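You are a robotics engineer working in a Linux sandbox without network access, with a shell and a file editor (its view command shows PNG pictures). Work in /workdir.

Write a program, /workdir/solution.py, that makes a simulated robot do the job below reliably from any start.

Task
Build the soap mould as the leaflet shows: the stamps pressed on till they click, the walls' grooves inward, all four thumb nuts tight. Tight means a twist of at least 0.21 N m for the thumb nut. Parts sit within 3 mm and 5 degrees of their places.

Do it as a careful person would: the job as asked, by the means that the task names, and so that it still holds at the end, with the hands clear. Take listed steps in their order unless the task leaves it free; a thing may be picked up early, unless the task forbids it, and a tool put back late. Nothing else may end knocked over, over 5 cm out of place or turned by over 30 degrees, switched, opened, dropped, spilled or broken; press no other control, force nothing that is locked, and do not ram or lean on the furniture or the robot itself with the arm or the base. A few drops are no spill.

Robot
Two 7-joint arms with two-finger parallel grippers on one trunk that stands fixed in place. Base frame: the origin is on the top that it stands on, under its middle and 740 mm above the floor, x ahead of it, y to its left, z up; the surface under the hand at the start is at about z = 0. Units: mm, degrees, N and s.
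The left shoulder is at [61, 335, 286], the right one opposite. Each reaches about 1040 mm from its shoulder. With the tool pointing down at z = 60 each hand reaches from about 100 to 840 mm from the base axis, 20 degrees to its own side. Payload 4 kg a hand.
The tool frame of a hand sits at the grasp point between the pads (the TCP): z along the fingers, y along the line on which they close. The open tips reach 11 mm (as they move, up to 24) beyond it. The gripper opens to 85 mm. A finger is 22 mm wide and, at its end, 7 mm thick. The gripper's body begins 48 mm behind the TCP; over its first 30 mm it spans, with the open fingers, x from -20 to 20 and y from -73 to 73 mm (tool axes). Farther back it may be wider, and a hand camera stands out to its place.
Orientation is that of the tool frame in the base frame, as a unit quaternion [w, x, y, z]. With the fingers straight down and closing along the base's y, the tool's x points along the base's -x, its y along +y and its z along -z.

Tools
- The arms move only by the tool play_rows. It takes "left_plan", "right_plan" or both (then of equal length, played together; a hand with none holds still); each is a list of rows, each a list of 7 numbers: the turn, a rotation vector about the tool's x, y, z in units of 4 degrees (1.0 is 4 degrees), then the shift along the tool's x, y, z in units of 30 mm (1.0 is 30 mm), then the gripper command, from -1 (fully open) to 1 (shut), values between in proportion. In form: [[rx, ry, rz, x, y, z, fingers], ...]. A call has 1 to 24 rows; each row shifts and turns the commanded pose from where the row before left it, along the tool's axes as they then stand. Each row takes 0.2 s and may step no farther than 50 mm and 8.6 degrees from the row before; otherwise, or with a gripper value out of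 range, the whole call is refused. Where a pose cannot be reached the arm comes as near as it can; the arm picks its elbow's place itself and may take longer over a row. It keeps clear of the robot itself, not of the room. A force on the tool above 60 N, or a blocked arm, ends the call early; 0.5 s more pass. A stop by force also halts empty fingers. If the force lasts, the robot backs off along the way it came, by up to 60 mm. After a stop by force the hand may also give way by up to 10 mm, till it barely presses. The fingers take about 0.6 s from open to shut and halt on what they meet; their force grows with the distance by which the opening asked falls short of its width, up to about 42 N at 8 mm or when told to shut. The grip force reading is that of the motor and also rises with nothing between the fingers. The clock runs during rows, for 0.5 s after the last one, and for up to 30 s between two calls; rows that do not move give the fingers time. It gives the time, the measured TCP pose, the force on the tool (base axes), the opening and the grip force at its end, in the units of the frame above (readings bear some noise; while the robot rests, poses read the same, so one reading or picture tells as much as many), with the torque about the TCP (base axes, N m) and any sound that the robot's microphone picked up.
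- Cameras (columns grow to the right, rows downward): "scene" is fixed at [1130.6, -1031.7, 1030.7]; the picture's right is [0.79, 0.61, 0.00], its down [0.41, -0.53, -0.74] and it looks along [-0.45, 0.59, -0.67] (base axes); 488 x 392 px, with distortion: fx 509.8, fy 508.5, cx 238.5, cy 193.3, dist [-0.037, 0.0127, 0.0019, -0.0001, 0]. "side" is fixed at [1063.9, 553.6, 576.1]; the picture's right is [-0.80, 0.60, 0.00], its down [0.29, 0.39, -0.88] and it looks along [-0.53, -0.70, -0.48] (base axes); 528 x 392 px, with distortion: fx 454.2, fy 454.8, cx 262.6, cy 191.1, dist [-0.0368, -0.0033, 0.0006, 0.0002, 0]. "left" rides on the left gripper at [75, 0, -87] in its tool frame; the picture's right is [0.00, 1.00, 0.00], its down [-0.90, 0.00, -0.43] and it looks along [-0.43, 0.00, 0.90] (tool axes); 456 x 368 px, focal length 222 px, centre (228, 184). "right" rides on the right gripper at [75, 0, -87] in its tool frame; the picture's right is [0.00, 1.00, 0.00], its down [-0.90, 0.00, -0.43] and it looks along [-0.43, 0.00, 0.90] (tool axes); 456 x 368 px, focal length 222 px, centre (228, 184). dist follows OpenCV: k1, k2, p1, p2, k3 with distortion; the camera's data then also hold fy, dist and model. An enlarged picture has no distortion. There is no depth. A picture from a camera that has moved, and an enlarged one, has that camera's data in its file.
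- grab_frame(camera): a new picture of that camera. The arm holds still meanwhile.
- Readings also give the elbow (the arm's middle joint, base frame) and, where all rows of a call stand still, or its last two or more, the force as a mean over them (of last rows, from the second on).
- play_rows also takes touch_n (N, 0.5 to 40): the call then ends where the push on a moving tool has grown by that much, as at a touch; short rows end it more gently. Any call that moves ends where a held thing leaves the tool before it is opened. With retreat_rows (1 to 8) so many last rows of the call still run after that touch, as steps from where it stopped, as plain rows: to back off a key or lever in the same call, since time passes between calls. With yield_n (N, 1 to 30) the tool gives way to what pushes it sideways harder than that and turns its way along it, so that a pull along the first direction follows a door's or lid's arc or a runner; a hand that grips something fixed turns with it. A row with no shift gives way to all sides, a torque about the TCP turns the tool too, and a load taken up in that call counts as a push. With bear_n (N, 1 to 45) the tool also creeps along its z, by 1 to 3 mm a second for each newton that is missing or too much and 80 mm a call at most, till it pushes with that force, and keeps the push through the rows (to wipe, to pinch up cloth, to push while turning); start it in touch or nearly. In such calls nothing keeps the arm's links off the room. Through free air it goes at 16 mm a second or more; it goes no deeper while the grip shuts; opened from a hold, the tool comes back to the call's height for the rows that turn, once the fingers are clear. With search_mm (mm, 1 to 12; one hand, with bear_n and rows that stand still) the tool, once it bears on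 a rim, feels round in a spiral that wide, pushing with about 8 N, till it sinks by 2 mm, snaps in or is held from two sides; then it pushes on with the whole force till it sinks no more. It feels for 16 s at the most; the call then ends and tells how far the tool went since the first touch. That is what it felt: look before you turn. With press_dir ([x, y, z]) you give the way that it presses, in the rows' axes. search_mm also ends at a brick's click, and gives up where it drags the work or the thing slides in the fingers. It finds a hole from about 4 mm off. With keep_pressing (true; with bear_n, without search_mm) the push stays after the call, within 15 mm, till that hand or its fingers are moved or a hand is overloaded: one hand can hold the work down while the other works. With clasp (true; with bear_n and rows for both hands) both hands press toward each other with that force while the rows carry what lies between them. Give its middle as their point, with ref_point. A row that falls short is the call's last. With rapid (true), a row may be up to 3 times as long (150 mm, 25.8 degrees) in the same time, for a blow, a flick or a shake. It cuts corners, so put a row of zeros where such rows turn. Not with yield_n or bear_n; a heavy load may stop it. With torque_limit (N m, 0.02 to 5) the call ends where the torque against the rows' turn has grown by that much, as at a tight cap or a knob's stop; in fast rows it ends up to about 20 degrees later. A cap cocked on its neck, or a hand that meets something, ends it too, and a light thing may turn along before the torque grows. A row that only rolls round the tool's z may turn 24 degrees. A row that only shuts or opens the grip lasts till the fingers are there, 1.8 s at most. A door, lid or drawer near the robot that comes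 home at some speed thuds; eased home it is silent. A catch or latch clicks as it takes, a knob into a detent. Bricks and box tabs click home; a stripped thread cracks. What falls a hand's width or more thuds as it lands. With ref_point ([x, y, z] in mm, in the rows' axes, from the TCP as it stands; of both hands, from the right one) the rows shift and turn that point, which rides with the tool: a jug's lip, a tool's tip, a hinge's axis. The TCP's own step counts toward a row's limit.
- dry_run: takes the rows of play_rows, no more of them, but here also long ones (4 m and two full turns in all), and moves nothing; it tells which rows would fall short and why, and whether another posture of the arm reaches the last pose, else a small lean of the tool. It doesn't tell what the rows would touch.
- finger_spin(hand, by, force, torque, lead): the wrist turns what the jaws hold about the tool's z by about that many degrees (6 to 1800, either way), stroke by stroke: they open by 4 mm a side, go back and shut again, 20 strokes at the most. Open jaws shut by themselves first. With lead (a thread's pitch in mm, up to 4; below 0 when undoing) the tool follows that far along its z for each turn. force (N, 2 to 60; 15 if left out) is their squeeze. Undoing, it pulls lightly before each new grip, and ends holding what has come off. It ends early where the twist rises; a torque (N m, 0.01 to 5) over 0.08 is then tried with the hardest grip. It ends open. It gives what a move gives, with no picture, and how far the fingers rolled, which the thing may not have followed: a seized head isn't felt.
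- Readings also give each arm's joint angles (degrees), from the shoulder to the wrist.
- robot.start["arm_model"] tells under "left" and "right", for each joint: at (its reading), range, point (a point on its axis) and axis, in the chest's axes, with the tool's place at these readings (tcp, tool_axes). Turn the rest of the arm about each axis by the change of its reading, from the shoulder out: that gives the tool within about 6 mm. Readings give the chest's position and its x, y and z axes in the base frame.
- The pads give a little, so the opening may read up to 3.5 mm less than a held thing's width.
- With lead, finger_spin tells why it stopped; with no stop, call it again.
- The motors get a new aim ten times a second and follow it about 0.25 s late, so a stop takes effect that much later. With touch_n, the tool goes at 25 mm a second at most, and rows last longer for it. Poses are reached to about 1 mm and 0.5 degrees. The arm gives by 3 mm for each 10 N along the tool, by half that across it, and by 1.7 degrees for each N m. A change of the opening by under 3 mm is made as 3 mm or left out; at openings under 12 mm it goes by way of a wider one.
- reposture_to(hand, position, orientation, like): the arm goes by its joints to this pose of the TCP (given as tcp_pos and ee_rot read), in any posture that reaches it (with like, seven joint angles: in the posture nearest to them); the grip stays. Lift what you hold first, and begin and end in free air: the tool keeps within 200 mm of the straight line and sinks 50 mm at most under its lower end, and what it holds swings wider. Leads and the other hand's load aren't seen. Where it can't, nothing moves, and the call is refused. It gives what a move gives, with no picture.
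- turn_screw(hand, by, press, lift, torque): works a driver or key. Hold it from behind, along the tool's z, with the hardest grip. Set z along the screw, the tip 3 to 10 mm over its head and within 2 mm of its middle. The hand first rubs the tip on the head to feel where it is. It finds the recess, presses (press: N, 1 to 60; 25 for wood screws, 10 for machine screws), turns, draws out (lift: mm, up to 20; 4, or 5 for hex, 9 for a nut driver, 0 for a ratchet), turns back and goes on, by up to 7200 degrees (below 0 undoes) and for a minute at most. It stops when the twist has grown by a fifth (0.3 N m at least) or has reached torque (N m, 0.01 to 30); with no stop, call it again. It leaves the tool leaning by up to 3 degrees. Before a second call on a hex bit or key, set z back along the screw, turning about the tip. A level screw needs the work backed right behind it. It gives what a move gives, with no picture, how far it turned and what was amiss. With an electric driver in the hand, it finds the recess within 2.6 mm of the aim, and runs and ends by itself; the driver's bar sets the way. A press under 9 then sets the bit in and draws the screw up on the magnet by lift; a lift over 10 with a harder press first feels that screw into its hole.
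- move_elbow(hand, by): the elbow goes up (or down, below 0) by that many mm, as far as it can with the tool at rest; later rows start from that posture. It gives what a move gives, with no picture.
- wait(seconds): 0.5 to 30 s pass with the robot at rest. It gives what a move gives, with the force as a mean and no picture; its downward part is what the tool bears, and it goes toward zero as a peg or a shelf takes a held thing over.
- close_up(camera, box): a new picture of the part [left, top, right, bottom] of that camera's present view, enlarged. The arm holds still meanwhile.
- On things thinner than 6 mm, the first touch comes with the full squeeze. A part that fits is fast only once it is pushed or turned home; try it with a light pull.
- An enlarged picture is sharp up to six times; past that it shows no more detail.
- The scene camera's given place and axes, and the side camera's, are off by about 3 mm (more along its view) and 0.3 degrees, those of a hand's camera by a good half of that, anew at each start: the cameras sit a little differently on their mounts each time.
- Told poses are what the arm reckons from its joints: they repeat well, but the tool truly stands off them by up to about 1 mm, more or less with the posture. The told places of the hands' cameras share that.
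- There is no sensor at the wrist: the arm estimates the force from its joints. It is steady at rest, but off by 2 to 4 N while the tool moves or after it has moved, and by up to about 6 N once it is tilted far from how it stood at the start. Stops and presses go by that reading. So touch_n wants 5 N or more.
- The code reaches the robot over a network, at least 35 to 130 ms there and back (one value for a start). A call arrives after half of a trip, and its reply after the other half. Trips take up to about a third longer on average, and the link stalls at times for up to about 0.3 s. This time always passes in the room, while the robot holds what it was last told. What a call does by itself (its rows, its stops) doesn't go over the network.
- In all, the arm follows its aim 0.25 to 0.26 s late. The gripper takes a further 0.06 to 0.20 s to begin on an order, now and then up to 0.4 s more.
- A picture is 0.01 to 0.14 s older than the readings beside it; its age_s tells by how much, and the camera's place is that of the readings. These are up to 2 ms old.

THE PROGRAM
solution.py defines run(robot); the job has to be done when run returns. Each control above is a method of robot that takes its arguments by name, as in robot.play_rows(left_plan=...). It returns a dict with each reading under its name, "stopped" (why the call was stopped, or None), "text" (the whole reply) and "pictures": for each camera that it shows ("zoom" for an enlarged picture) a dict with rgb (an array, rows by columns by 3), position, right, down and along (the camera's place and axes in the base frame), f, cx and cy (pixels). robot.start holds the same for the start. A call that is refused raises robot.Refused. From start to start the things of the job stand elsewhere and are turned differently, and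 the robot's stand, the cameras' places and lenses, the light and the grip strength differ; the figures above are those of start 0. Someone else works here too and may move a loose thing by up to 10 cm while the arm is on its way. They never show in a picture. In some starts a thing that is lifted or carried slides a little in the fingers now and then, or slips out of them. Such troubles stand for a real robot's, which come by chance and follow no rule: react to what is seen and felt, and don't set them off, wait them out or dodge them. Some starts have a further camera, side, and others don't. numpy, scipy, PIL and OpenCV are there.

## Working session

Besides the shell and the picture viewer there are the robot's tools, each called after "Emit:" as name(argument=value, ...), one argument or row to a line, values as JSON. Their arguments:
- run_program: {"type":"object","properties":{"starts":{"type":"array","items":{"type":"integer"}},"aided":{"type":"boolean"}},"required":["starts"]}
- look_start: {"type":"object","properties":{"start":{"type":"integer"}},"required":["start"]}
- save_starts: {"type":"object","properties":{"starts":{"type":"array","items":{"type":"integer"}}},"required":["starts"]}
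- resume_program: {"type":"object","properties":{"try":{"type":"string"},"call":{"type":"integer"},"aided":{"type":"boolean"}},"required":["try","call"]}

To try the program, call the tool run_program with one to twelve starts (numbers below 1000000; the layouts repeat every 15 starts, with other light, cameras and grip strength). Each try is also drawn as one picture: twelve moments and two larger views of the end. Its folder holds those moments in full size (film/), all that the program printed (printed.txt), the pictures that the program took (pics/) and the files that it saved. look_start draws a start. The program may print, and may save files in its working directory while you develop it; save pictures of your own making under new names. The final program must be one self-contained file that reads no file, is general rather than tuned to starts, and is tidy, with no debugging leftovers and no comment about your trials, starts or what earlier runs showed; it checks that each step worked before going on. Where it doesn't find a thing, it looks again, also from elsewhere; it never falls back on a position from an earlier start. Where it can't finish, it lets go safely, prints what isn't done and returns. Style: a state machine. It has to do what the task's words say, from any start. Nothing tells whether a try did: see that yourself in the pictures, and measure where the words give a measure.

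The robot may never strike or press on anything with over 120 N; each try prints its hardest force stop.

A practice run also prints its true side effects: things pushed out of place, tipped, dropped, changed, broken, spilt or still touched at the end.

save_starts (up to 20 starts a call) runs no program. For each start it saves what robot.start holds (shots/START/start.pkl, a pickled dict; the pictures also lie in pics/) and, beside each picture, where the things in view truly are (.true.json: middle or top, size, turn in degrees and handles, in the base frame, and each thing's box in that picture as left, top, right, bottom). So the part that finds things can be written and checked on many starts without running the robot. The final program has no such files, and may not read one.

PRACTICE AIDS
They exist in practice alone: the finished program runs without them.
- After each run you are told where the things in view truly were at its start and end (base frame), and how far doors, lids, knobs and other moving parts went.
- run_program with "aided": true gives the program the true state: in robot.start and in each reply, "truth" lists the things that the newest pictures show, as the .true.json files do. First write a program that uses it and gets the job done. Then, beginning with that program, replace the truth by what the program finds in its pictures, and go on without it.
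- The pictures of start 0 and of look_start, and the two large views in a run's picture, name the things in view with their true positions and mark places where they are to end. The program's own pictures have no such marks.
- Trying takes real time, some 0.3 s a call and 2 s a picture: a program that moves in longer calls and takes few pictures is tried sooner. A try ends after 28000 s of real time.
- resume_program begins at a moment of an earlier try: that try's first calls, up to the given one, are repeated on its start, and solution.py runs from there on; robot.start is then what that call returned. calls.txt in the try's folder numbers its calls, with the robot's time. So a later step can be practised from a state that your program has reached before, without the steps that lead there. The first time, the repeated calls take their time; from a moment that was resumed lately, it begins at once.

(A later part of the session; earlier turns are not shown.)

```bash
cd /workdir && cat src/50_fitting.py src/52_scene.py src/60_grasps.py
```

```text
# ---------------------------------------------------------------- fitting shapes to pictures

def seen_edges(shape, place, picture, others):
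    """Edge points of a placed shape that the picture shows, in the shape's frame."""
    points, tangents = shape.edges(apply(inverse(place), picture.eye))
    seen = ~picture.misses(apply(place, points), others)
    return points[seen], tangents[seen]


def edge_geometry(points, tangents, place, picture):
    """Pixels, edge normals, pixels per mm, and how a step of the shape or the camera moves each edge."""
    relative = inverse(picture.camera) @ place
    local = apply(relative, points)
    ray = local / local[:, 2:]
    plane = np.cross(ray, tangents @ relative[:3, :3].T)
    plane /= np.maximum(np.linalg.norm(plane[:, :2], axis=1, keepdims=True), 1e-9)
    scale = picture.focal / local[:, 2]
    pull = plane * scale[:, None]
    push = pull @ relative[:3, :3]
    jacobian = np.concatenate([push, np.radians(np.cross(points, push)), -pull, -np.radians(np.cross(local, pull))], 1)
    return picture.centre + picture.focal * ray[:, :2], plane[:, :2], scale, jacobian


def nearest_edges(picture, pixels, normals, reach):
    """For each pixel the offset along its normal to the likeliest edge within reach, and its merit."""
    steps = np.arange(-math.ceil(reach.max()) - 1, math.ceil(reach.max()) + 2)
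    sideways = normals[:, ::-1] * (1, -1)
    spots = pixels[:, None] + steps[:, None] * normals[:, None]
    across, along = np.mean([picture.edge_strength(spots + s * sideways[:, None], normals[:, None])
                             for s in (-1.0, 1.0)], 0)
    before, middle, after = across[:, :-2], across[:, 1:-1], across[:, 2:]
    strength = np.maximum(middle - along[:, 1:-1] - 0.004, 0)
    merit = strength / (strength + CLEAR_EDGE) * (middle >= before) * (middle > after)
    best = (merit * np.exp(-1.5 * (steps[1:-1] / reach[:, None]) ** 2)).argmax(1)
    pick = np.arange(len(best)), best
    between = 0.5 * (before - after)[pick] / np.minimum((before - 2 * middle + after)[pick], -1e-9)
    return steps[1:-1][best] + np.clip(between, -0.5, 0.5), merit[pick]


def match_edges(picture, points, tangents, place, span):
    """One row for each edge point: its jacobian (12), its offset, its weight and the reach searched."""
    pixels, normals, scale, jacobian = edge_geometry(points, tangents, place, picture)
    limit = np.clip(span * scale, 1.5, 40)
    offsets, merit = nearest_edges(picture, pixels, normals, limit)
    return np.column_stack([jacobian, offsets, merit / (1 + (0.3 * scale) ** 2), limit])


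def robust_step(jacobian, rows, doubt, drift):
    """The step that best closes the offsets of matched edges, with little heed to stray matches."""
    offsets, merit, limit = rows[:, -3:].T
    prior, step = 1 / np.asarray(doubt, float) ** 2, np.zeros(len(doubt))
    for width in (0.8, 0.5, 0.35):
        weight = merit / (1 + ((offsets - jacobian @ step) / (width * limit)) ** 2) ** 2
        step = np.linalg.solve(jacobian.T * weight @ jacobian + np.diag(prior),
                               jacobian.T @ (weight * offsets) - prior * drift)
    return step


def fit_edges(shape, start, pictures, others=(), reach=3.0, doubt=(5, 5, 5, 5, 5, 5), rounds=7):
    """Moves a shape till its edges lie on those in the pictures.

    doubt tells how far the start may be off, along and about the shape's axes.
    """
    place = start
    for count, span in enumerate(np.geomspace(reach, min(reach, 0.5), rounds)):
        if count in (0, rounds // 2):
            views = [(picture, *seen_edges(shape, place, picture, others)) for picture in pictures]
            views = [view for view in views if len(view[1])]
        if not views:
            break
        rows = np.concatenate([match_edges(*view, place, span) for view in views])
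        place = nudged(place, robust_step(rows[:, :6], rows, doubt, step_between(start, place)))
    return place


def edge_support(shape, place, pictures, others=(), slack=0.4):
    """The share (0 to 1) of a placed shape's edges that the pictures bear out, and their number."""
    marks = [np.zeros(0)]
    for picture in pictures:
        points, tangents = seen_edges(shape, place, picture, others)
        if len(points):
            pixels, normals, scale, _ = edge_geometry(points, tangents, place, picture)
            limit = np.maximum(slack * scale, 1.0)
            offsets, merit = nearest_edges(picture, pixels, normals, limit)
            marks.append(np.minimum(1.8 * merit, 1) * np.exp(-0.5 * (offsets / limit) ** 2))
    marks = np.concatenate(marks)
    return marks.sum() / (len(marks) + 5), len(marks)


def calibrate(lens, kit, base_pictures, finger_pictures):
    """Finds how a hand camera truly sits, from its own finger pads and the base. Gives the base's pose."""
    lens.mount = mean_pose([inverse(picture.reading) @ picture.told for picture in base_pictures + finger_pictures])
    pads, pad_slack, base = pad_shape(finger_pictures[0].opening), np.eye(4), kit
    doubt = (2, 2, 2, 0.2, 0.2, 0.2) + (0.1, 0.1, 0.1, 0.1, 0.1, 0.1) + (5, 5, 1, 0.1, 0.1, 2)
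    lens.fix = find_pads(lens, pads, finger_pictures)
    for span in (4, 3, 2, 1.4, 1, 0.7, 0.5, 0.5):
        views = [(p, *pads.edges(lens.mount[:3, 3]), p.tool @ pad_slack, min(span, 0.7)) for p in finger_pictures]
        views += [(p, *seen_edges(BASE, base, p, ()), base, span) for p in base_pictures]
        rows = [match_edges(*view) if len(view[1]) else np.zeros((0, 15)) for view in views]
        on_pad = np.concatenate([np.full((len(r), 1), i < len(finger_pictures)) for i, r in enumerate(rows)])
        rows = np.concatenate(rows)
        jacobian = np.column_stack([rows[:, 6:12], rows[:, :6] * on_pad, rows[:, :6] * ~on_pad])
        rows[:, 13] *= np.where(on_pad[:, 0], 1.0, 0.1)
        drift = np.r_[step_between(np.eye(4), lens.fix), step_between(np.eye(4), pad_slack), step_between(kit, base)]
        step = robust_step(jacobian, rows, doubt, drift)
        lens.fix, pad_slack, base = nudged(lens.fix, step[:6]), nudged(pad_slack, step[6:12]), nudged(base, step[12:])
    return base


def find_pads(lens, pads, pictures):
    """The shift of the camera under which the pads' edges fall best on those in the pictures."""
    lens.fix = np.eye(4)
    shifts = np.stack(np.meshgrid(*[np.arange(-6, 6.1, 0.4)] * 2, np.arange(-6, 6.1, 1.0)), -1).reshape(-1, 3)
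    score = -0.05 * (shifts ** 2).sum(1)
    for picture in pictures:
        _, normals, _, _ = edge_geometry(pads.points, pads.tangents, picture.tool, picture)
        points = apply(picture.tool, pads.points) - (shifts @ picture.camera[:3, :3].T)[:, None]
        across, _ = picture.edge_strength(picture.project(points)[0], normals)
        score += (across / (across + CLEAR_EDGE)).sum(1)
    return pose(shifts[score.argmax()])

# ---------------------------------------------------------------- the scene

TABLE = Shape([((-900, -900, -60), (900, 900, 0))])
LEAFLET_ZONE = Shape([((-150, -320, -20), (6, 320, 320))])
LEAFLET_FOOT = pose((-165, 0, 0), turn(Y * -27.4))


def corners(shape, place):
    return apply(place, list(itertools.product(*zip(shape.low, shape.high))))


def gap(points, obstacles, least=30.0):
    """The least distance between the points and any of the placed shapes, if it is under least."""
    points = points.reshape(-1, 3)
    low, high = points.min(0), points.max(0)
    for shape, place in obstacles:
        bounds = corners(shape, place)
        if (bounds.min(0) - high > least).any() or (low - bounds.max(0) > least).any():
            continue
        local = apply(inverse(place), points[points[:, 2] < bounds[:, 2].max() + least])
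        near = local[(np.maximum(shape.low - local, local - shape.high) < least).all(1)]
        if len(near):
            least = min(least, shape.distance(near).min())
    return least


def shape_gap(shape, place, obstacles):
    """How far a placed shape is from the obstacles, below 0 if it reaches into one."""
    return gap(apply(place, shape.skin(8.0 if len(shape.boxes) else 3.0)), obstacles)


@dataclasses.dataclass(eq=False)
class Part:
    """A part of the kit. place is in the base frame; seat is set once it is in the mould."""

    kind: Kind
    place: np.ndarray
    seat: np.ndarray = None
    home: bool = False
    inspected: bool = False


class Scene:
    """What is known of the table: the frames of the mat and of the mould's base, and the parts."""

    def __init__(self, arms):
        self.posts = Shape(drums=[(0, 0, 50, 0, 900), *((*arm.shoulder[:2], 60, 0, 330) for arm in arms)])
        self.mat = self.kit = None
        self.parts = []

    def move_kit(self, kit):
        for part in self.parts:
            if part.seat is not None:
                part.place = kit @ inverse(self.kit) @ part.place
        self.kit = kit

    def seated(self, kind=None):
        return [part for part in self.parts if part.seat is not None and kind in (None, part.kind)]

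    def free_seats(self, kind):
        return [seat for seat in kind.seats if not any(part.seat is seat for part in self.seated(kind))]

    def things(self, *left_out):
        """The shapes of what is on the table with their poses, but for the parts left out."""
        if self.kit is None:
            return [(TABLE, np.eye(4))]
        parts = [(part.kind.shape, part.place) for part in self.parts if part not in left_out]
        return [(TABLE, self.mat), (MAT, self.mat), (BASE, self.kit), *parts]

    def obstacles(self, *left_out):
        zones = [] if self.mat is None else [(LEAFLET_ZONE, self.mat @ LEAFLET_FOOT)]
        return [*self.things(*left_out), *zones, (self.posts, np.eye(4))]

# ---------------------------------------------------------------- grasps

PAD_HALF_WIDTH = 11.0
STEEPEST_SEATING = 50.0


@dataclasses.dataclass(frozen=True, eq=False)
class Grasp:
    """The tool's pose in a part's frame, the part's width there, and a cost for how poor a hold it is."""

    tool: np.ndarray
    width: float
    cost: float = 0.0

    @property
    def can_seat(self):
        """Whether the hand comes from far enough above the part to put it into the mould."""
        return angle_between(self.tool[:3, 2], -Z) < STEEPEST_SEATING


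def rim_grasp(shape, tilt, depth):
    """A pinch across a disc in which the pads reach just so far past its middle plane."""
    width, rotation = 2 * shape.high[0], turn(Y * tilt) @ DOWN
    corner = np.array([np.interp(tilt, [0, 15, 30, 45, 60, 90], [PAD_HALF_WIDTH, 6, 2.5, 0, -2.5, -6]), 0, -depth])
    return pose(corner - rotation @ (-PAD_HALF_WIDTH, 0, tip_reach(width)), rotation), width


def rim_grasps(shape):
    for tilt, (depth, cost), flip in itertools.product(range(0, 91, 15), ((7, 0), (4.3, 3), (2.8, 12)), HALF_TURNS[:2]):
        tool, width = rim_grasp(shape, tilt, depth)
        yield flip @ tool, width, cost + 0.3 * min(tilt, 45)


def slab_grasps(shape):
    for roll in (0, 90, 180, 270):
        across, height = shape.high[1:] if roll % 180 == 0 else shape.high[:0:-1]
        deepest = min(2 * height - 1.7, 22)
        depths = [deepest, *(depth for depth in (17, 12, 7, 3.5) if depth < deepest - 3)]
        for depth, offset, tilt in itertools.product(depths, range(-60, 61, 20), (0, -20, 20)):
            rotation = turn(Y * tilt) @ DOWN
            tip = np.array([offset, 0, height - depth + PAD_HALF_WIDTH * abs(rotation[2, 0])])
            if not tilt or depth > 15:
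                yield (spun(X * roll) @ pose(tip - rotation[:, 2] * tip_reach(2 * across), rotation), 2 * across,
                       40 * (1 - depth / deepest) + 0.3 * abs(offset) + 0.8 * abs(tilt))


@functools.cache
def grasps_of(kind):
    options = rim_grasps(kind.shape) if kind.is_round else slab_grasps(kind.shape)
    return [Grasp(tool @ roll, width, cost) for tool, width, cost in options for roll in HALF_TURNS[::2]]


@functools.cache
def gripper_points(opening):
    """Points on the fingers, and fewer on the rest of the hand."""
    shape = gripper_shape(opening, True)
    fine, rough = shape.skin(4.0), shape.skin(12.0)
    fine = fine[(fine[:, 2] > -40) & (shape.distance(fine) > -0.5)]
    return fine, rough[(rough[:, 2] <= -40) & (shape.distance(rough) > -0.5)]


def gripper_gap(tools, opening, obstacles):
    """How near the gripper comes to the obstacles in any of the poses."""
    fingers, rest = gripper_points(round(2 * opening) / 2)
    room = gap(apply_each(tools, fingers), obstacles)
    return room if room < 0 else min(room, gap(apply_each(tools, rest), obstacles) - 4)


def crowding(room, least=0.8):
    """A cost for having little room, endless under the least."""
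    return math.inf if room < least else 2.0 * max(5 - room, 0)
```

```bash
cd /workdir && cat src/55_finding.py
```

```text
# ---------------------------------------------------------------- finding things in pictures

SEARCH_LOW, SEARCH_HIGH = np.array([-330.0, -640.0]), np.array([300.0, 600.0])


def within_search(point, mat):
    spot = apply(inverse(mat), point)[:2]
    return (SEARCH_LOW < spot).all() and (spot < SEARCH_HIGH).all() and gap(point, [(LEAFLET_ZONE, mat @ LEAFLET_FOOT)]) > 0


def picture_lines(picture, shortest):
    """Both ends, in pixels, of each clear straight edge in a picture; the longest come first."""
    detector = cv2.createLineSegmentDetector(quant=1.0)
    images = (cv2.cvtColor(picture.rgb, cv2.COLOR_RGB2GRAY), np.clip(128 + 150 * picture.chroma[..., 0], 0, 255))
    found = [detector.detect(image.astype(np.uint8))[0] for image in images]
    lines = np.concatenate([np.zeros((0, 2, 2))] + [f.reshape(-1, 2, 2) for f in found if f is not None])
    lengths = np.linalg.norm(lines[:, 1] - lines[:, 0], axis=1)
    kept = []
    for line in lines[np.argsort(-lengths)[:(lengths > shortest).sum()]]:
        normal = unit(line[1] - line[0])[::-1] * (1, -1)
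        clear = np.median(picture.edge_strength(np.linspace(*line, 9), normal)[0]) > 0.5 * CLEAR_EDGE
        if clear and not any(lies_along(line, other, 1.5) for other in kept):
            kept.append(line)
    return np.array(kept).reshape(-1, 2, 2)


def lies_along(line, other, tolerance):
    """Whether a line lies on another one, in a picture or in space."""
    length, along = np.linalg.norm(other[1] - other[0]), unit(other[1] - other[0])
    shares = (line - other[0]) @ along
    return 0 < shares.mean() < length and np.linalg.norm(line - other[0] - shares[:, None] * along, axis=1).max() < tolerance


def at_height(picture, rays, heights):
    return picture.eye + rays * ((heights - picture.eye[2]) / np.minimum(rays[..., 2], -0.05))[..., None]


def box_marks(half, places, pictures):
    """For many poses of a box, how well (0 to 1) the pictures show its long edges and its short ones."""
    signs = np.array([np.insert(pair, axis, 0) for axis in range(3) for pair in itertools.product((-1, 1), repeat=2)])
    reach = (signs == 0) * half
    ends = [apply_each(places, signs * half + s * reach) for s in (-1, 1)]
    marks, counts = np.zeros((2, len(places), 12))
    for picture in pictures:
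        eye = np.einsum("nji,nj->ni", places[:, :3, :3], picture.eye - places[:, :3, 3])
        facing = (eye[:, None] * signs > half + 20).any(-1)
        for edges, count in ((slice(0, 4), 14), (slice(4, 12), 3)):
            mark, seen = picture.line_marks(ends[0][:, edges], ends[1][:, edges], count)
            marks[:, edges] += mark * facing[:, edges]
            counts[:, edges] += seen * facing[:, edges]
    return marks[:, :4].sum(1) / (counts[:, :4].sum(1) + 8), marks[:, 4:].sum(1) / (counts[:, 4:].sum(1) + 4)


def find_base(pictures):
    """The kit frame, either way round, from the edges of the base. None if it isn't seen."""
    half = np.array([*PLATE[1][:2], 0.0])
    places = []
    for picture in pictures:
        for a, b in at_height(picture, picture.rays(picture_lines(picture, 35)), PLATE[1][2]):
            if not 60 < np.linalg.norm(b - a) < 290:
                continue
            for axis, side in itertools.product((0, 1), (-1, 1)):
                frame = pose((a + b) / 2, turn(Z * (heading(b - a) - 90 * axis)))
                room = max(half[axis] - np.linalg.norm(b - a) / 2, 0) + 6
                places += [frame @ pose(np.roll([slide, side * half[1 - axis]], axis).tolist() + [0])
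                           for slide in np.arange(-room, room, 2.5)]
    if not places:
        return None
    places = np.array(places)
    outlines = apply_each(places, np.array([(-1, -1, 0), (1, -1, 0), (1, 1, 0), (-1, 1, 0)]) * half)
    marks, counts = np.sum([p.line_marks(outlines, np.roll(outlines, 1, 1), 12) for p in pictures], 0)
    tried, best = [], (0.45, None)
    for place in places[np.argsort(-np.sqrt(marks / (counts + 3)).sum(1))[:400]]:
        if len(tried) < 12 and all(np.linalg.norm(place[:3, 3] - other) > 6 for other in tried):
            tried.append(place[:3, 3])
            kit = fit_edges(BASE, shifted(place, -Z * PLATE[1][2]), pictures, reach=6, doubt=(8, 8, 1, 0.1, 0.1, 4))
            support, count = edge_support(BASE, kit, pictures, slack=2.5)
            best = max(best, (support * count / (count + 40), kit), key=lambda entry: entry[0])
    return best[1]


def measure_grey(lens, mat, pictures):
    """Takes the camera's colour cast from the grey mat."""
    spots = np.stack(np.meshgrid(np.arange(-105, 210, 8.0), np.arange(-385, 385, 8.0), MAT_TOP), -1).reshape(-1, 3)
    pixels = [picture.project(apply(mat, spots))[0] for picture in pictures]
    chroma = np.concatenate([lookup(p.chroma, where[p.holds(where)]) for p, where in zip(pictures, pixels)])
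    for width in (0.25, 0.15, 0.08):
        near = np.linalg.norm(chroma - lens.grey, axis=1) < width
        if near.sum() > 50:
            lens.grey = np.median(chroma[near], 0)


def lift_line(picture, line, others):
    """The two likeliest places in space of a line in a picture, as the other pictures tell, with scores."""
    rays = picture.rays(line)
    rough = at_height(picture, rays, np.full(2, 35.0))
    slopes = np.array([0, 0.02, -0.02, 0.04, -0.04, 0.06, -0.06, 0.09, -0.09, 0.13, -0.13, 0.18, -0.18, 0.25, -0.25])
    heights, slopes = (grid.ravel() for grid in np.meshgrid(np.arange(-2, 125, 2.0), slopes))
    rises = slopes * np.linalg.norm(rough[1] - rough[0]) / 2
    starts, ends = at_height(picture, rays[0], heights - rises), at_height(picture, rays[1], heights + rises)
    marks, counts = sum((np.array(other.line_marks(starts, ends, 6)) for other in others
                         if other.holds(other.project(rough)[0], -20).any()), np.zeros((2, len(rises))))
    score = marks / (counts + 5) - 0.25 * np.abs(slopes)
    first = score.argmax()
    second = (score * (np.abs(heights - heights[first]) > 8)).argmax()
    return [(score[index], np.array([starts[index], ends[index]])) for index in (first, second)]


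def slab_lines(kinds, pictures, mat, known):
    """For each kind, edges in space that have its colour beside them and that no known shape explains."""
    lines = {kind: [] for kind in kinds}
    for picture in pictures:
        others = [p for p in pictures if 40 < np.linalg.norm(p.eye - picture.eye) < 420]
        for line in picture_lines(picture, 30):
            beside = np.linspace(*line, 9) + np.array([-2.5, 2.5])[:, None, None] * unit(line[1] - line[0])[::-1] * (1, -1)
            fitting = [kind for kind in kinds if picture.tint(kind.colour, beside).mean(1).max() > 0.4]
            if fitting and within_search(at_height(picture, picture.rays(line.mean(0)), 35.0), mat):
                options = lift_line(picture, line, others)
                if options[0][1][:, 2].max() > 4 and not any(
                        shape.distance(apply(inverse(place), options[0][1])).max() < 3 for shape, place in known):
                    for kind, (score, ends) in itertools.product(fitting, options):
                        lines[kind].append((score * min(np.linalg.norm(ends[1] - ends[0]), 160) ** 0.5, ends))
    for kind in kinds:
        ranked, lines[kind] = sorted(lines[kind], key=lambda entry: -entry[0]), []
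        for _, ends in ranked:
            if len(lines[kind]) < 50 and not any(lies_along(ends, other, 2.5) for other in lines[kind]):
                lines[kind].append(ends)
    return lines


def colour_share(kind, place, pictures, others=()):
    """How much of the surface of a placed part has the colour of its kind in the pictures."""
    skin = kind.shape.skin(6.0 if kind.is_round else 9.0) * (0.97, 0.8, 0.9)
    marks = [np.zeros(1)]
    for picture in pictures:
        seen = apply(place, skin[~picture.misses(apply(place, skin), others)])
        marks.append(picture.tint(kind.colour, picture.project(seen)[0]))
    return np.concatenate(marks).mean()


def slab_guess(kind, a, b, pictures):
    """The likeliest pose of a slab that has the line from a to b as one of its long edges, with a score."""
    half = kind.shape.high
    room = half[0] - np.linalg.norm(b - a) / 2 + 8
    if room < 0:
        return 0.0, None
    along = unit(b - a)
    across = unit(np.cross(Z, along))
    frame = pose((a + b) / 2, np.column_stack([along, across, np.cross(along, across)]))
    places = np.array([frame @ spun(X * roll) @ pose((0, side * half[1], -half[2]))
                       for roll in range(0, 360, 10) for side in (-1, 1)])
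    middles = places[:, :3, 3]
    foot = middles[:, 2] - np.abs(places[:, 2, 1:3]) @ half[1:]
    tints = sum(p.tint(kind.colour, p.project(middles[:, None] + np.linspace(a - b, b - a, 5) * 0.4)[0]).mean(1) for p in pictures)
    seen = sum(p.holds(p.project(middles)[0]) for p in pictures)
    score = (box_marks(np.array([half[0] - room + 8, *half[1:]]), places, pictures)[0]
             * (foot > -4) * np.minimum(2 * tints / (seen + 0.1), 1) * (1 - 0.3 * np.abs(places[:, 2, 1] * places[:, 2, 2])))
    if score.max() < 0.12:
        return 0.0, None
    places = np.array([place @ pose(X * slide) for place in places[np.argsort(-score)[:3]]
                       for slide in np.arange(-room, room + 1, 1.5)])
    long_edges, short_edges = box_marks(half, places, pictures)
    score = long_edges + 0.7 * short_edges
    return score.max(), places[score.argmax()]


def fit_slab(kind, guess, pictures, others, reach=3.0):
    """Fits a slab to the pictures in each way round that it could lie. Gives its edge support and pose."""
    doubt = (5, 3, 3, 6, 2, 2)
    place = guess
    for span in (reach, 1.5):
        options = [place @ flip for flip in HALF_TURNS]
        place = max(options, key=lambda option: edge_support(kind.shape, option, pictures, others, span / 2)[0])
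        place = fit_edges(kind.shape, place, pictures, others, span, doubt, rounds=5)
    return max(((edge_support(kind.shape, place @ flip, pictures, others)[0], place @ flip) for flip in HALF_TURNS),
               key=lambda entry: entry[0])


def views_of(point, pictures, margin=-40):
    return [picture for picture in pictures if picture.holds(picture.project(point)[0], margin)]


def find_slabs(wanted, pictures, mat, known):
    """Poses for the slabs wanted (a count for each kind), as a list of kind and pose."""
    guesses = []
    for kind, lines in slab_lines([kind for kind in SLABS if wanted[kind]], pictures, mat, known).items():
        guesses += [(*slab_guess(kind, a, b, views_of((a + b) / 2, pictures)), kind) for a, b in lines]
    guesses = sorted((guess for guess in guesses if guess[0] > 0.3), key=lambda guess: -guess[0])
    fits, tried = [], []
    for _, guess, kind in guesses:
        alike = [place for other, place in tried if other is kind]
        if len(alike) >= 6 + 6 * wanted[kind] or any(np.linalg.norm(guess[:3, 3] - place[:3, 3]) < 4 for place in alike):
            continue
        views = views_of(guess[:3, 3], pictures)
        _, place = fit_slab(kind, guess, views, ())
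        tried.append((kind, guess))
        support, count = edge_support(kind.shape, place, views, known, 0.8)
        fits.append((support * count / (count + 60) + 0.5 * min(colour_share(kind, place, views, known), 0.8), kind, place))
    found = []
    for score, kind, place in sorted(fits, key=lambda fit: -fit[0]):
        placed = [(other.shape, where) for other, where in found]
        if (score > 0.8 and sum(other is kind for other, _ in found) < wanted[kind]
                and shape_gap(kind.shape, place, [*known, *placed]) > -2.5
                and all(np.linalg.norm(place[:3, 3] - where[:3, 3]) > 8 for _, where in placed)):
            found.append((kind, place))
    return found


def colour_spots(colour, pictures, mat):
    """Places where several pictures agree on a patch of this colour as large as a stamp, best first."""
    cells = np.stack(np.meshgrid(*(np.arange(a, b, 3.0) for a, b in zip(SEARCH_LOW, SEARCH_HIGH)), indexing="ij"), -1)
    heights = np.arange(4.0, 112.0, 4.0)
    votes, views = np.zeros((2, len(heights), *cells.shape[:2]), np.float32)
    for picture in pictures:
        pixels = np.stack(np.meshgrid(*map(np.arange, picture.size)), -1)
        tint = picture.tint(colour, pixels).astype(np.float32)
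        radius = 15 * picture.focal / picture.eye[2]
        patch = cv2.GaussianBlur(tint, (0, 0), 0.5 * radius) - 0.6 * cv2.GaussianBlur(tint, (0, 0), 1.5 * radius)
        layers = np.dstack([patch, np.ones_like(patch)])
        view = np.array([[picture.focal, 0, picture.centre[0]], [0, picture.focal, picture.centre[1]], [0, 0, 1]])
        view = view @ (inverse(picture.camera) @ mat)[:3]
        for level, height in enumerate(heights):
            grid = np.array([[0, 3, SEARCH_LOW[0]], [3, 0, SEARCH_LOW[1]], [0, 0, height], [0, 0, 1]])
            vote, seen = cv2.split(cv2.warpPerspective(layers, view @ grid, cells.shape[1::-1],
                                                       flags=cv2.INTER_LINEAR | cv2.WARP_INVERSE_MAP))
            votes[level] += vote
            views[level] += seen
    score = votes / (views + 1.5) * (views > 1.5)
    peaks = np.argwhere((score == ndimage.maximum_filter(score, (9, 9, 9))) & (score > 0.05))
    peaks = sorted(peaks, key=lambda peak: -score[tuple(peak)])
    return [apply(mat, [*cells[row, column], heights[level]]) for level, row, column in peaks]


def spread_directions(count):
    z = 1 - 2 * np.arange(count) / (count - 1)
    angles = np.arange(count) * np.pi * (3 - math.sqrt(5))
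    return np.column_stack([np.sqrt(1 - z ** 2) * np.cos(angles), np.sqrt(1 - z ** 2) * np.sin(angles), z])


def round_guesses(kind, middle, pictures, others):
    """The likeliest few poses of a round part near a point, by its edges and the colour within them."""
    shifts = np.stack(np.meshgrid(*[np.arange(-3, 3.1, 1.5)] * 2, np.arange(-6, 6.1, 2.0)), -1).reshape(-1, 3)
    pictures = [picture for picture in pictures if not picture.misses(middle[None], others)[0]]
    moves = [(picture.project(middle + shifts)[0] - picture.project(middle)[0])[:, None] for picture in pictures]
    guesses = []
    for axis in spread_directions(140):
        place = pose(middle, turn(swing(Z, axis)))
        marks, count = np.zeros(len(shifts)), 10
        for picture, move in zip(pictures, moves):
            points, tangents = (half[::2] for half in kind.shape.edges(apply(inverse(place), picture.eye)))
            pixels, ahead, within = picture.project(apply(place, [points, points + 0.1 * tangents, 0.9 * points]))[0]
            marks += (picture.marks(pixels + move, ahead - pixels) + 0.5 * picture.tint(kind.colour, within + move)).sum(1)
            count += len(pixels)
        guesses.append((marks.max() / count, shifted(place, shifts[marks.argmax()])))
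    kept = []
    for _, place in sorted(guesses, key=lambda guess: -guess[0]):
        if len(kept) < 3 and all(abs(place[:3, 2] @ other[:3, 2]) < 0.9 for other in kept):
            kept.append(place)
    return kept


def fit_round(kinds, middle, pictures, others, guesses=()):
    """The best fit of a stamp or nut near a point: a score for its edges and for resting on something, kind and pose."""
    coarse = [picture.coarse(middle, 1.0) for picture in pictures]
    fits = []
    for kind in kinds:
        for guess in [*guesses, *round_guesses(kind, middle, coarse, others)]:
            guess = fit_edges(kind.shape, guess, coarse, others, 2.5, (4, 4, 4, 15, 15, 0.1), rounds=4)
            for flip in HALF_TURNS[:2]:
                place = fit_edges(kind.shape, guess @ flip, pictures, others, 1.5, (3, 3, 3, 8, 8, 0.1), rounds=4)
                afloat = np.clip(abs(shape_gap(kind.shape, place, others)) - 1.5, 0, 6)
                fits.append((edge_support(kind.shape, place, pictures, others)[0] - 0.04 * afloat, kind, place))
    score, kind, place = max(fits, key=lambda fit: fit[0])
    axis = place[:3, 2]
    return score, kind, pose(place[:3, 3], turn(Z * heading(axis)) @ turn(Y * angle_between(Z, axis)))


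def look_alikes(kind):
    return [other for other in (*STAMPS, NUTS) if other.colour == kind.colour]


def find_rounds(wanted, pictures, mat, known):
    """Poses for the stamps and nuts wanted (a count for each kind), as a list of kind and pose."""
    found = []
    for first in STAMPS:
        kinds = [kind for kind in look_alikes(first) if wanted[kind]]
        missing = sum(wanted[kind] for kind in kinds)
        for middle in colour_spots(first.colour, pictures, mat)[:missing + 8] if missing else ():
            others = [*known, *((kind.shape, place) for kind, place in found)]
            if missing and 1 < gap(middle, others) < 28 and within_search(middle, mat):
                score, kind, place = fit_round(kinds, middle, views_of(middle, pictures, 5), others)
                if score > 0.5:
                    found.append((kind, place))
                    missing -= 1
    return found


def fit_held(kind, grasp, picture):
    """How a part sits between the pads: its edge support, and the tool's pose in the part's frame.

    The pads leave it free to slide along them and to turn about the line on which they close.
    """
    expected = picture.tool @ inverse(grasp.tool)
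    doubt = np.abs(grasp.tool[:3, 1]) ** 2
    doubt = np.r_[2.0 - 1.8 * doubt, 0.5 + 2.5 * doubt] * (1, 1, 1, 1, 1, 0.01 if kind.is_round else 1)
    place = fit_edges(kind.shape, expected, [picture], (), 2.5, doubt, rounds=9)
    return edge_support(kind.shape, place, [picture])[0], inverse(place) @ picture.tool
```

```bash
cd /workdir && cat src/70_worker.py src/80_planning.py
```

```text
# ---------------------------------------------------------------- moving among the things

FOREARM_RADIUS = 50.0
FINGER_ROW = 228.0
VIEW_TURNS = np.array([pose(rotation=tool_rotation(yaw, turn(Z * way) @ X * lean))
                       for yaw in range(0, 360, 15)
                       for lean, way in [(0, 0), *itertools.product((12, 24, 36), range(0, 360, 45))]])
VIEW_RAYS = unit(list(itertools.product((0.05, -0.17, -0.45), (0, -0.45, 0.45), (1,))))


@dataclasses.dataclass
class Hold:
    part: Part
    grasp: Grasp


class Worker(Hand):
    """A hand that knows the scene and the other hand, and keeps clear of both."""

    def __init__(self, link, name):
        super().__init__(link, name)
        self.scene = self.other = self.hold = None
        self.rest_pose = pose((330, self.arm.side * 620, 350), tool_rotation(self.arm.side * 130))

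    def obstacles(self, *left_out):
        held = [worker.hold.part for worker in (self, self.other) if worker.hold]
        things = [*self.scene.obstacles(*left_out, *held), (gripper_shape(round(self.other.opening), True), self.other.tool)]
        if self.other.hold and self.other.hold.part not in left_out:
            things.append((self.other.hold.part.kind.shape, self.other.held_place))
        return things

    @property
    def held_place(self):
        return self.tool @ inverse(self.hold.grasp.tool)

    def arm_gap(self, tools, obstacles):
        _, elbows, wrists, _ = self.arm.solve(np.asarray(tools), SWIVELS[0])
        return gap(np.linspace(wrists, elbows, 6), obstacles, 2 * FOREARM_RADIUS) - FOREARM_RADIUS

    def room(self, tools):
        """How near the arm, the hand and what it holds come to anything in any of the poses."""
        obstacles = self.obstacles()
        points = [gripper_shape(round(self.opening), True).skin(12.0)]
        if self.hold:
            points.append(apply(inverse(self.hold.grasp.tool), self.hold.part.kind.shape.skin(10.0)))
        return min(gap(apply_each(tools, np.concatenate(points)), obstacles), self.arm_gap(tools, obstacles))

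    def check_grip(self):
        if self.hold and self.opening < max(self.hold.grasp.width - 5, 1.5):
            name, self.hold = self.hold.part.kind.name, None
            raise Setback(f"the {name} left the fingers")

    def move(self, poses, **options):
        """Plays the poses and tells whether that went through without a stop."""
        reply = self.play(poses, **options)
        self.check_grip()
        return not reply["stopped"]

    def route(self, goal):
        """The lowest clear way to the goal: up, across and down."""
        start, routes = self.tool, []
        tight = min(self.room([start]), self.room([goal]), 4.0) - 1
        for height in [0, *np.arange(min(start[2, 3], goal[2, 3]) + 30, 520, 30)]:
            up, over = (shifted(end, Z * max(height - end[2, 3], 0)) for end in (start, goal))
            change = self.yaw_change(up, over)
            if (self.room([up, *glide(up, over, change, 22)]) > 14
                    and self.room(glide(start, up, 0, 22) + glide(over, goal, 0, 22)) > tight):
                way = glide(start, up, 0) + [up] + glide(up, over, change) + [over] + glide(over, goal, 0)
                routes.append((self.arm.solve(np.array(way), SWIVELS[0])[3].min(), way))
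                if routes[-1][0] > min(self.arm.solve(np.array([start, goal]), SWIVELS[0])[3].min(), 8) - 3:
                    break
        if not routes:
            raise Setback(f"the {self.name} hand has no clear way")
        return max(routes, key=lambda route: route[0])[1]

    def travel(self, goal):
        for attempt in range(3):
            if attempt == 2:
                self.reposture(goal)
            if not self.move(self.route(goal), rest=1):
                raise Setback(f"the {self.name} hand was stopped on its way")
            if max(self.miss(goal)) < 3:
                return
        raise Setback(f"the {self.name} hand fell short")

    def reposture(self, goal):
        """Brings the arm, high above the table, into the posture that suits the goal."""
        start, end = (shifted(end, Z * max(420 - end[2, 3], 0)) for end in (self.tool, goal))
        self.move(glide(self.tool, start))
        x, y, z, w = Rotation.from_matrix(end[:3, :3]).as_quat()
        self.link.call("reposture_to", hand=self.name, position=end[:3, 3].tolist(), orientation=[w, x, y, z],
                       like=self.arm.solve(end, SWIVELS[0])[0].tolist())

    def feel_to(self, goal, force=8.0):
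        """Goes slowly and straight to the goal, and tells whether it got there without a touch."""
        return self.move(glide(self.tool, goal, step=20), touch_n=force)

    def reach_in(self, goal):
        """Like feel_to, but a touch has to be felt twice at the same place to count."""
        while True:
            before = self.miss(goal)[0]
            if self.feel_to(goal) or self.miss(goal)[0] < 1.5:
                return True
            if before - self.miss(goal)[0] < 5:
                return False
            self.play(glide(self.tool, backed(self.tool, 3)))

    def settle(self, goal, span=15.0, tolerance=0.35):
        """Works the last error out of the sticking joints, for things that reach span mm from the TCP."""
        for _ in range(5):
            error = step_between(self.tool, goal)
            if np.linalg.norm(error[:3] * (1, 1, 0.4)) + span * np.radians(np.linalg.norm(error[3:])) < tolerance:
                break
            self.move([nudged(goal, np.array([1, 1, 0.3, 0.2, 0.2, 0.4]) * size) for size in (1.5, -1.2, 0.8, -0.5, 0.2, 0)])

    def close_on(self, part, grasp):
        self.open_to(0)
        if not grasp.width - 3.5 < self.opening < grasp.width + 2:
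            raise Setback(f"the fingers missed the {part.kind.name}")
        self.hold = Hold(part, grasp)

    def let_go(self, opening, way):
        """Opens, and draws the hand back along a way till it is in free air."""
        if self.hold:
            self.hold.part.place, self.hold = self.held_place, None
        self.open_to(opening)
        self.withdraw(way)

    def withdraw(self, way, least=30):
        lengths = np.arange(least, 200, 15)
        length = next((length for length in lengths if self.room([shifted(self.tool, way * length)]) > 14), lengths[-1])
        goal = shifted(self.tool, way * length)
        if not (self.feel_to(goal, 15) or self.feel_to(goal, 25)):
            raise Setback(f"the {self.name} hand is caught")

    def take_turn(self):
        """Has the other hand make room."""
        self.other.park()

    def park(self):
        if self.miss(self.rest_pose)[0] > 10:
            self.travel(self.rest_pose)

    def vantage(self, points, direction, distance, weight=1.0, rays=VIEW_RAYS):
        """A pose from which the camera sees the points from about that direction, and its cost."""
        middle = points.mean(0)
        aims = self.lens.mount[:3, 3] + distance * rays
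        tools = np.array([pose(middle) @ VIEW_TURNS @ pose(-aim) for aim in aims]).reshape(-1, 4, 4)
        eyes = unit(apply_each(tools, self.lens.mount[None, :3, 3])[:, 0] - middle)
        pixels = self.lens.pixels((points - tools[:, None, :3, 3]) @ tools[:, :3, :3])
        unseen = ((pixels < 8) | (pixels > (self.lens.size[0] - 8, FINGER_ROW))).any(-1).mean(1)
        rolls = self.arm.solve(tools, SWIVELS[0])[0][:, 6]
        costs = (weight * np.degrees(np.arccos(np.clip(eyes @ unit(direction), -1, 1))) + 40 * unseen
                 + 0.3 * np.degrees(np.arccos(np.clip(-tools[:, 2, 2], -1, 1))) + self.arm.strain(tools)
                 + 0.04 * np.abs(rolls - self.read("joint angles")[6]))
        cost, best = cheapest(costs, lambda index: 0 if self.room([tools[index]]) > 20 else math.inf)
        return cost, None if best is None else tools[best]

    def look_at(self, points, direction, distance):
        _, tool = self.vantage(points, direction, distance)
        if tool is None:
            raise Setback(f"the {self.name} hand finds no place to look from")
        self.travel(tool)
        return self.picture_of(points)

# ---------------------------------------------------------------- planning

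APPROACH = 45.0
FINGER_ROOMS = ((16, 0), (11, 4), (7, 10), (3.5, 25))
RELEASE_ROOMS = ((14, 0), (8, 3))
HAND_OVER_COST = 70.0
MEETING_TURNS = Rotation.random(1500, random_state=0).as_matrix()
MEETING_PLACES = list(itertools.product((0, 110), (-130, 0, 130), (200, 290)))


def lean_of(tools):
    return np.degrees(np.arccos(np.clip(-np.asarray(tools)[..., 2, 2], -1, 1)))


def widest_opening(tools, width, rooms, obstacles):
    """The best opening with which the fingers can pass through the poses, with its cost."""
    closed = crowding(gripper_gap(tools[:1], width, obstacles))
    best = (math.inf, None)
    for room, cost in rooms:
        if closed + cost < best[0]:
            best = min(best, (cost + max(closed, crowding(gripper_gap(tools, width + room, obstacles))), width + room),
                       key=lambda option: option[0])
    return best


def plan_release(worker, part, grasp, places, costs=0.0):
    """Of the places, the best to lower a held part to: its cost, its index, the tool's pose and the opening."""
    twins = part.kind.twins
    tools = np.array([place @ twin @ grasp.tool for place in places for twin in twins])
    costs = np.repeat(costs + np.zeros(len(places)), len(twins)) + worker.arm.strain(tools) + 0.2 * lean_of(tools)
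    costs += 0.5 * worker.arm.strain(pose(Z * 80) @ tools) + 0.01 * np.abs(worker.arm.solve(tools, SWIVELS[0])[0][:, 6])
    obstacles, openings = worker.scene.obstacles(part), {}

    def surcharge(index):
        way = [tools[index], backed(tools[index], 15), backed(tools[index], 35), shifted(tools[index], Z * 25)]
        cost, openings[index] = widest_opening(way, grasp.width, RELEASE_ROOMS, obstacles)
        return cost + crowding(worker.arm_gap(way, obstacles), 5)

    cost, best = cheapest(costs, surcharge)
    return (cost, None, None, None) if best is None else (cost, best // len(twins), tools[best], openings[best])


def plan_seating(worker, part, grasp):
    """The best free seat for a part in this grasp: its cost, the seat, the tool's pose there and the opening."""
    seats = worker.scene.free_seats(part.kind)
    if not grasp.can_seat:
        return math.inf, None, None, None
    places = [worker.scene.kit @ shifted(seat, Z * part.kind.halt) for seat in seats]
    cost, index, tool, opening = plan_release(worker, part, grasp, places)
    return cost, None if index is None else seats[index], tool, opening


def plan_setting_down(worker):
    """The tool's pose and opening for laying a held part back, or on a free place on the mat."""
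    part, scene = worker.hold.part, worker.scene
    shape, obstacles = part.kind.shape, worker.scene.obstacles(part)
    places = [part.place] if part.seat is None else []
    for x, y, flip in itertools.product(range(-80, 200, 30), range(-360, 361, 30), (0, 90, 180, 270)):
        for yaw in (0,) if part.kind.is_round else (0, 90, 180, 270):
            place = spun(Z * yaw) @ spun(X * flip)
            extent = corners(shape, place)
            place = scene.mat @ shifted(place, (x, y, MAT_TOP - extent[:, 2].min()))
            steady = np.ptp(extent[:, :2], axis=0).min() > max(0.25 * np.ptp(extent[:, 2]), 16 * part.kind.is_round)
            outline = apply(inverse(scene.mat), corners(shape, place))[:, :2]
            if steady and (outline > MAT_LOW[:2]).all() and (outline < MAT_HIGH[:2]).all():
                if shape_gap(shape, place, obstacles[2:]) > 18:
                    places.append(place)
    costs = np.array([20 * (place is not part.place) + 0.3 * angle_between(place[:3, 2], Z) for place in places])
    return plan_release(worker, part, worker.hold.grasp, places, costs)[2:]


def passing_room(giver, receiver):
    """How near two grippers come to each other while one takes a part from the other."""
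    relative = inverse(giver.tool) @ receiver.tool
    holding, opened = ([(gripper_shape(round(giver.width + room), True), np.eye(4))] for room in (0, RELEASE_ROOMS[0][0]))
    room = gripper_gap([relative], receiver.width, holding)
    if room > 0:
        room = min(room, gripper_gap([backed(relative, back) for back in (0, 20, 45)], receiver.width + 12, holding),
                   gripper_gap([pose(Z * back) @ relative for back in (0, 20, 45)], receiver.width, opened))
    return room


def best_second_grasp(kind, giver, seating_cost):
    """The best grasp in which to take a part from the giver's, and its cost."""
    options = [(grasp, twin) for grasp in grasps_of(kind) for twin in kind.twins
               if grasp.can_seat and (not kind.is_round or angle_between(grasp.tool[:3, 2], -Z) < 20)]

    def surcharge(index):
        grasp, twin = options[index]
        cost = seating_cost(grasp)
        return cost if cost == math.inf else cost + 2 * crowding(passing_room(giver, Grasp(twin @ grasp.tool, grasp.width)), 2)

    cost, best = cheapest([grasp.cost for grasp, _ in options], surcharge)
    return cost, None if best is None else Grasp(options[best][1] @ options[best][0].tool, options[best][0].width)


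def plan_pick(part, workers, jitter):
    """The worker, the part's pose as the grasp counts it, the grasp and the opening; None if there is no way."""
    kind, openings = part.kind, {}
    twins = kind.twins if kind.is_round else HALF_TURNS[:1]
    options = list(itertools.product(workers, twins, grasps_of(kind)))
    tools = np.array([part.place @ twin @ grasp.tool for _, twin, grasp in options])
    costs = np.concatenate([worker.arm.strain(share) + worker.arm.strain(share @ pose(-Z * APPROACH))
                            for worker, share in zip(workers, np.split(tools, len(workers)))])
    costs += np.where(lean_of(tools) < 55, 0.4 * lean_of(tools), math.inf) + jitter(len(options))
    costs += [grasp.cost + HAND_OVER_COST * (not grasp.can_seat) + 10 * (worker is not workers[0]) for worker, _, grasp in options]
    obstacles = workers[0].scene.obstacles(part)

    @functools.cache
    def seating_cost(worker, grasp):
        return plan_seating(worker, part, grasp)[0]

    @functools.cache
    def onward_cost(worker, grasp):
        if seating_cost(worker, grasp) < math.inf:
            return seating_cost(worker, grasp)
        cost = best_second_grasp(kind, grasp, functools.partial(seating_cost, worker.other))[0]
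        return min(cost, 200) + HAND_OVER_COST * grasp.can_seat

    def surcharge(index):
        worker, _, grasp = options[index]
        way = [backed(tools[index], back) for back in (0, 12, 28, APPROACH)]
        cost, openings[index] = widest_opening(way, grasp.width, FINGER_ROOMS, obstacles)
        if cost < math.inf:
            cost += crowding(worker.arm_gap(way, obstacles), 5)
        return cost if cost == math.inf else cost + onward_cost(worker, grasp)

    _, best = cheapest(costs, surcharge)
    if best is None:
        return None
    worker, twin, grasp = options[best]
    return worker, part.place @ twin, grasp, openings[best]


def plan_meeting(giver, grasp, jitter):
    """Where to hold a part so that the other hand can take it in the grasp; None if there is no such pose."""
    receiver, part = giver.other, giver.hold.part
    places = np.tile(np.eye(4), (len(MEETING_PLACES), len(MEETING_TURNS), 1, 1))
    places[..., :3, :3], places[..., :3, 3] = MEETING_TURNS, apply(giver.scene.kit, MEETING_PLACES)[:, None]
    places = places.reshape(-1, 4, 4)
    costs = 0.05 * places[:, 2, 3] + jitter(len(places))
    for worker, tool in ((giver, giver.hold.grasp.tool), (receiver, grasp.tool)):
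        tools = places @ tool
        costs += (worker.arm.strain(tools) + worker.arm.strain(tools @ pose(-Z * 110))
                  + 0.004 * lean_of(tools) ** 2 + 15 * (1 + worker.arm.side * tools[:, 1, 2]))
    obstacles = giver.scene.obstacles(part)

    def surcharge(index):
        room, arms = shape_gap(part.kind.shape, places[index], obstacles), []
        for worker, held in ((giver, giver.hold.grasp), (receiver, grasp)):
            way = [backed(places[index] @ held.tool, back) for back in (0, 55, 110)]
            room = min(room, gripper_gap(way, held.width + 14, obstacles), worker.arm_gap(way, obstacles))
            arms.append(np.linspace(*worker.arm.solve(way[0], SWIVELS[0])[1:3], 5))
        return 0 if room > 20 and np.linalg.norm(arms[0][:, None] - arms[1], axis=-1).min() > 200 else math.inf

    _, best = cheapest(costs, surcharge)
    return None if best is None else places[best]
```

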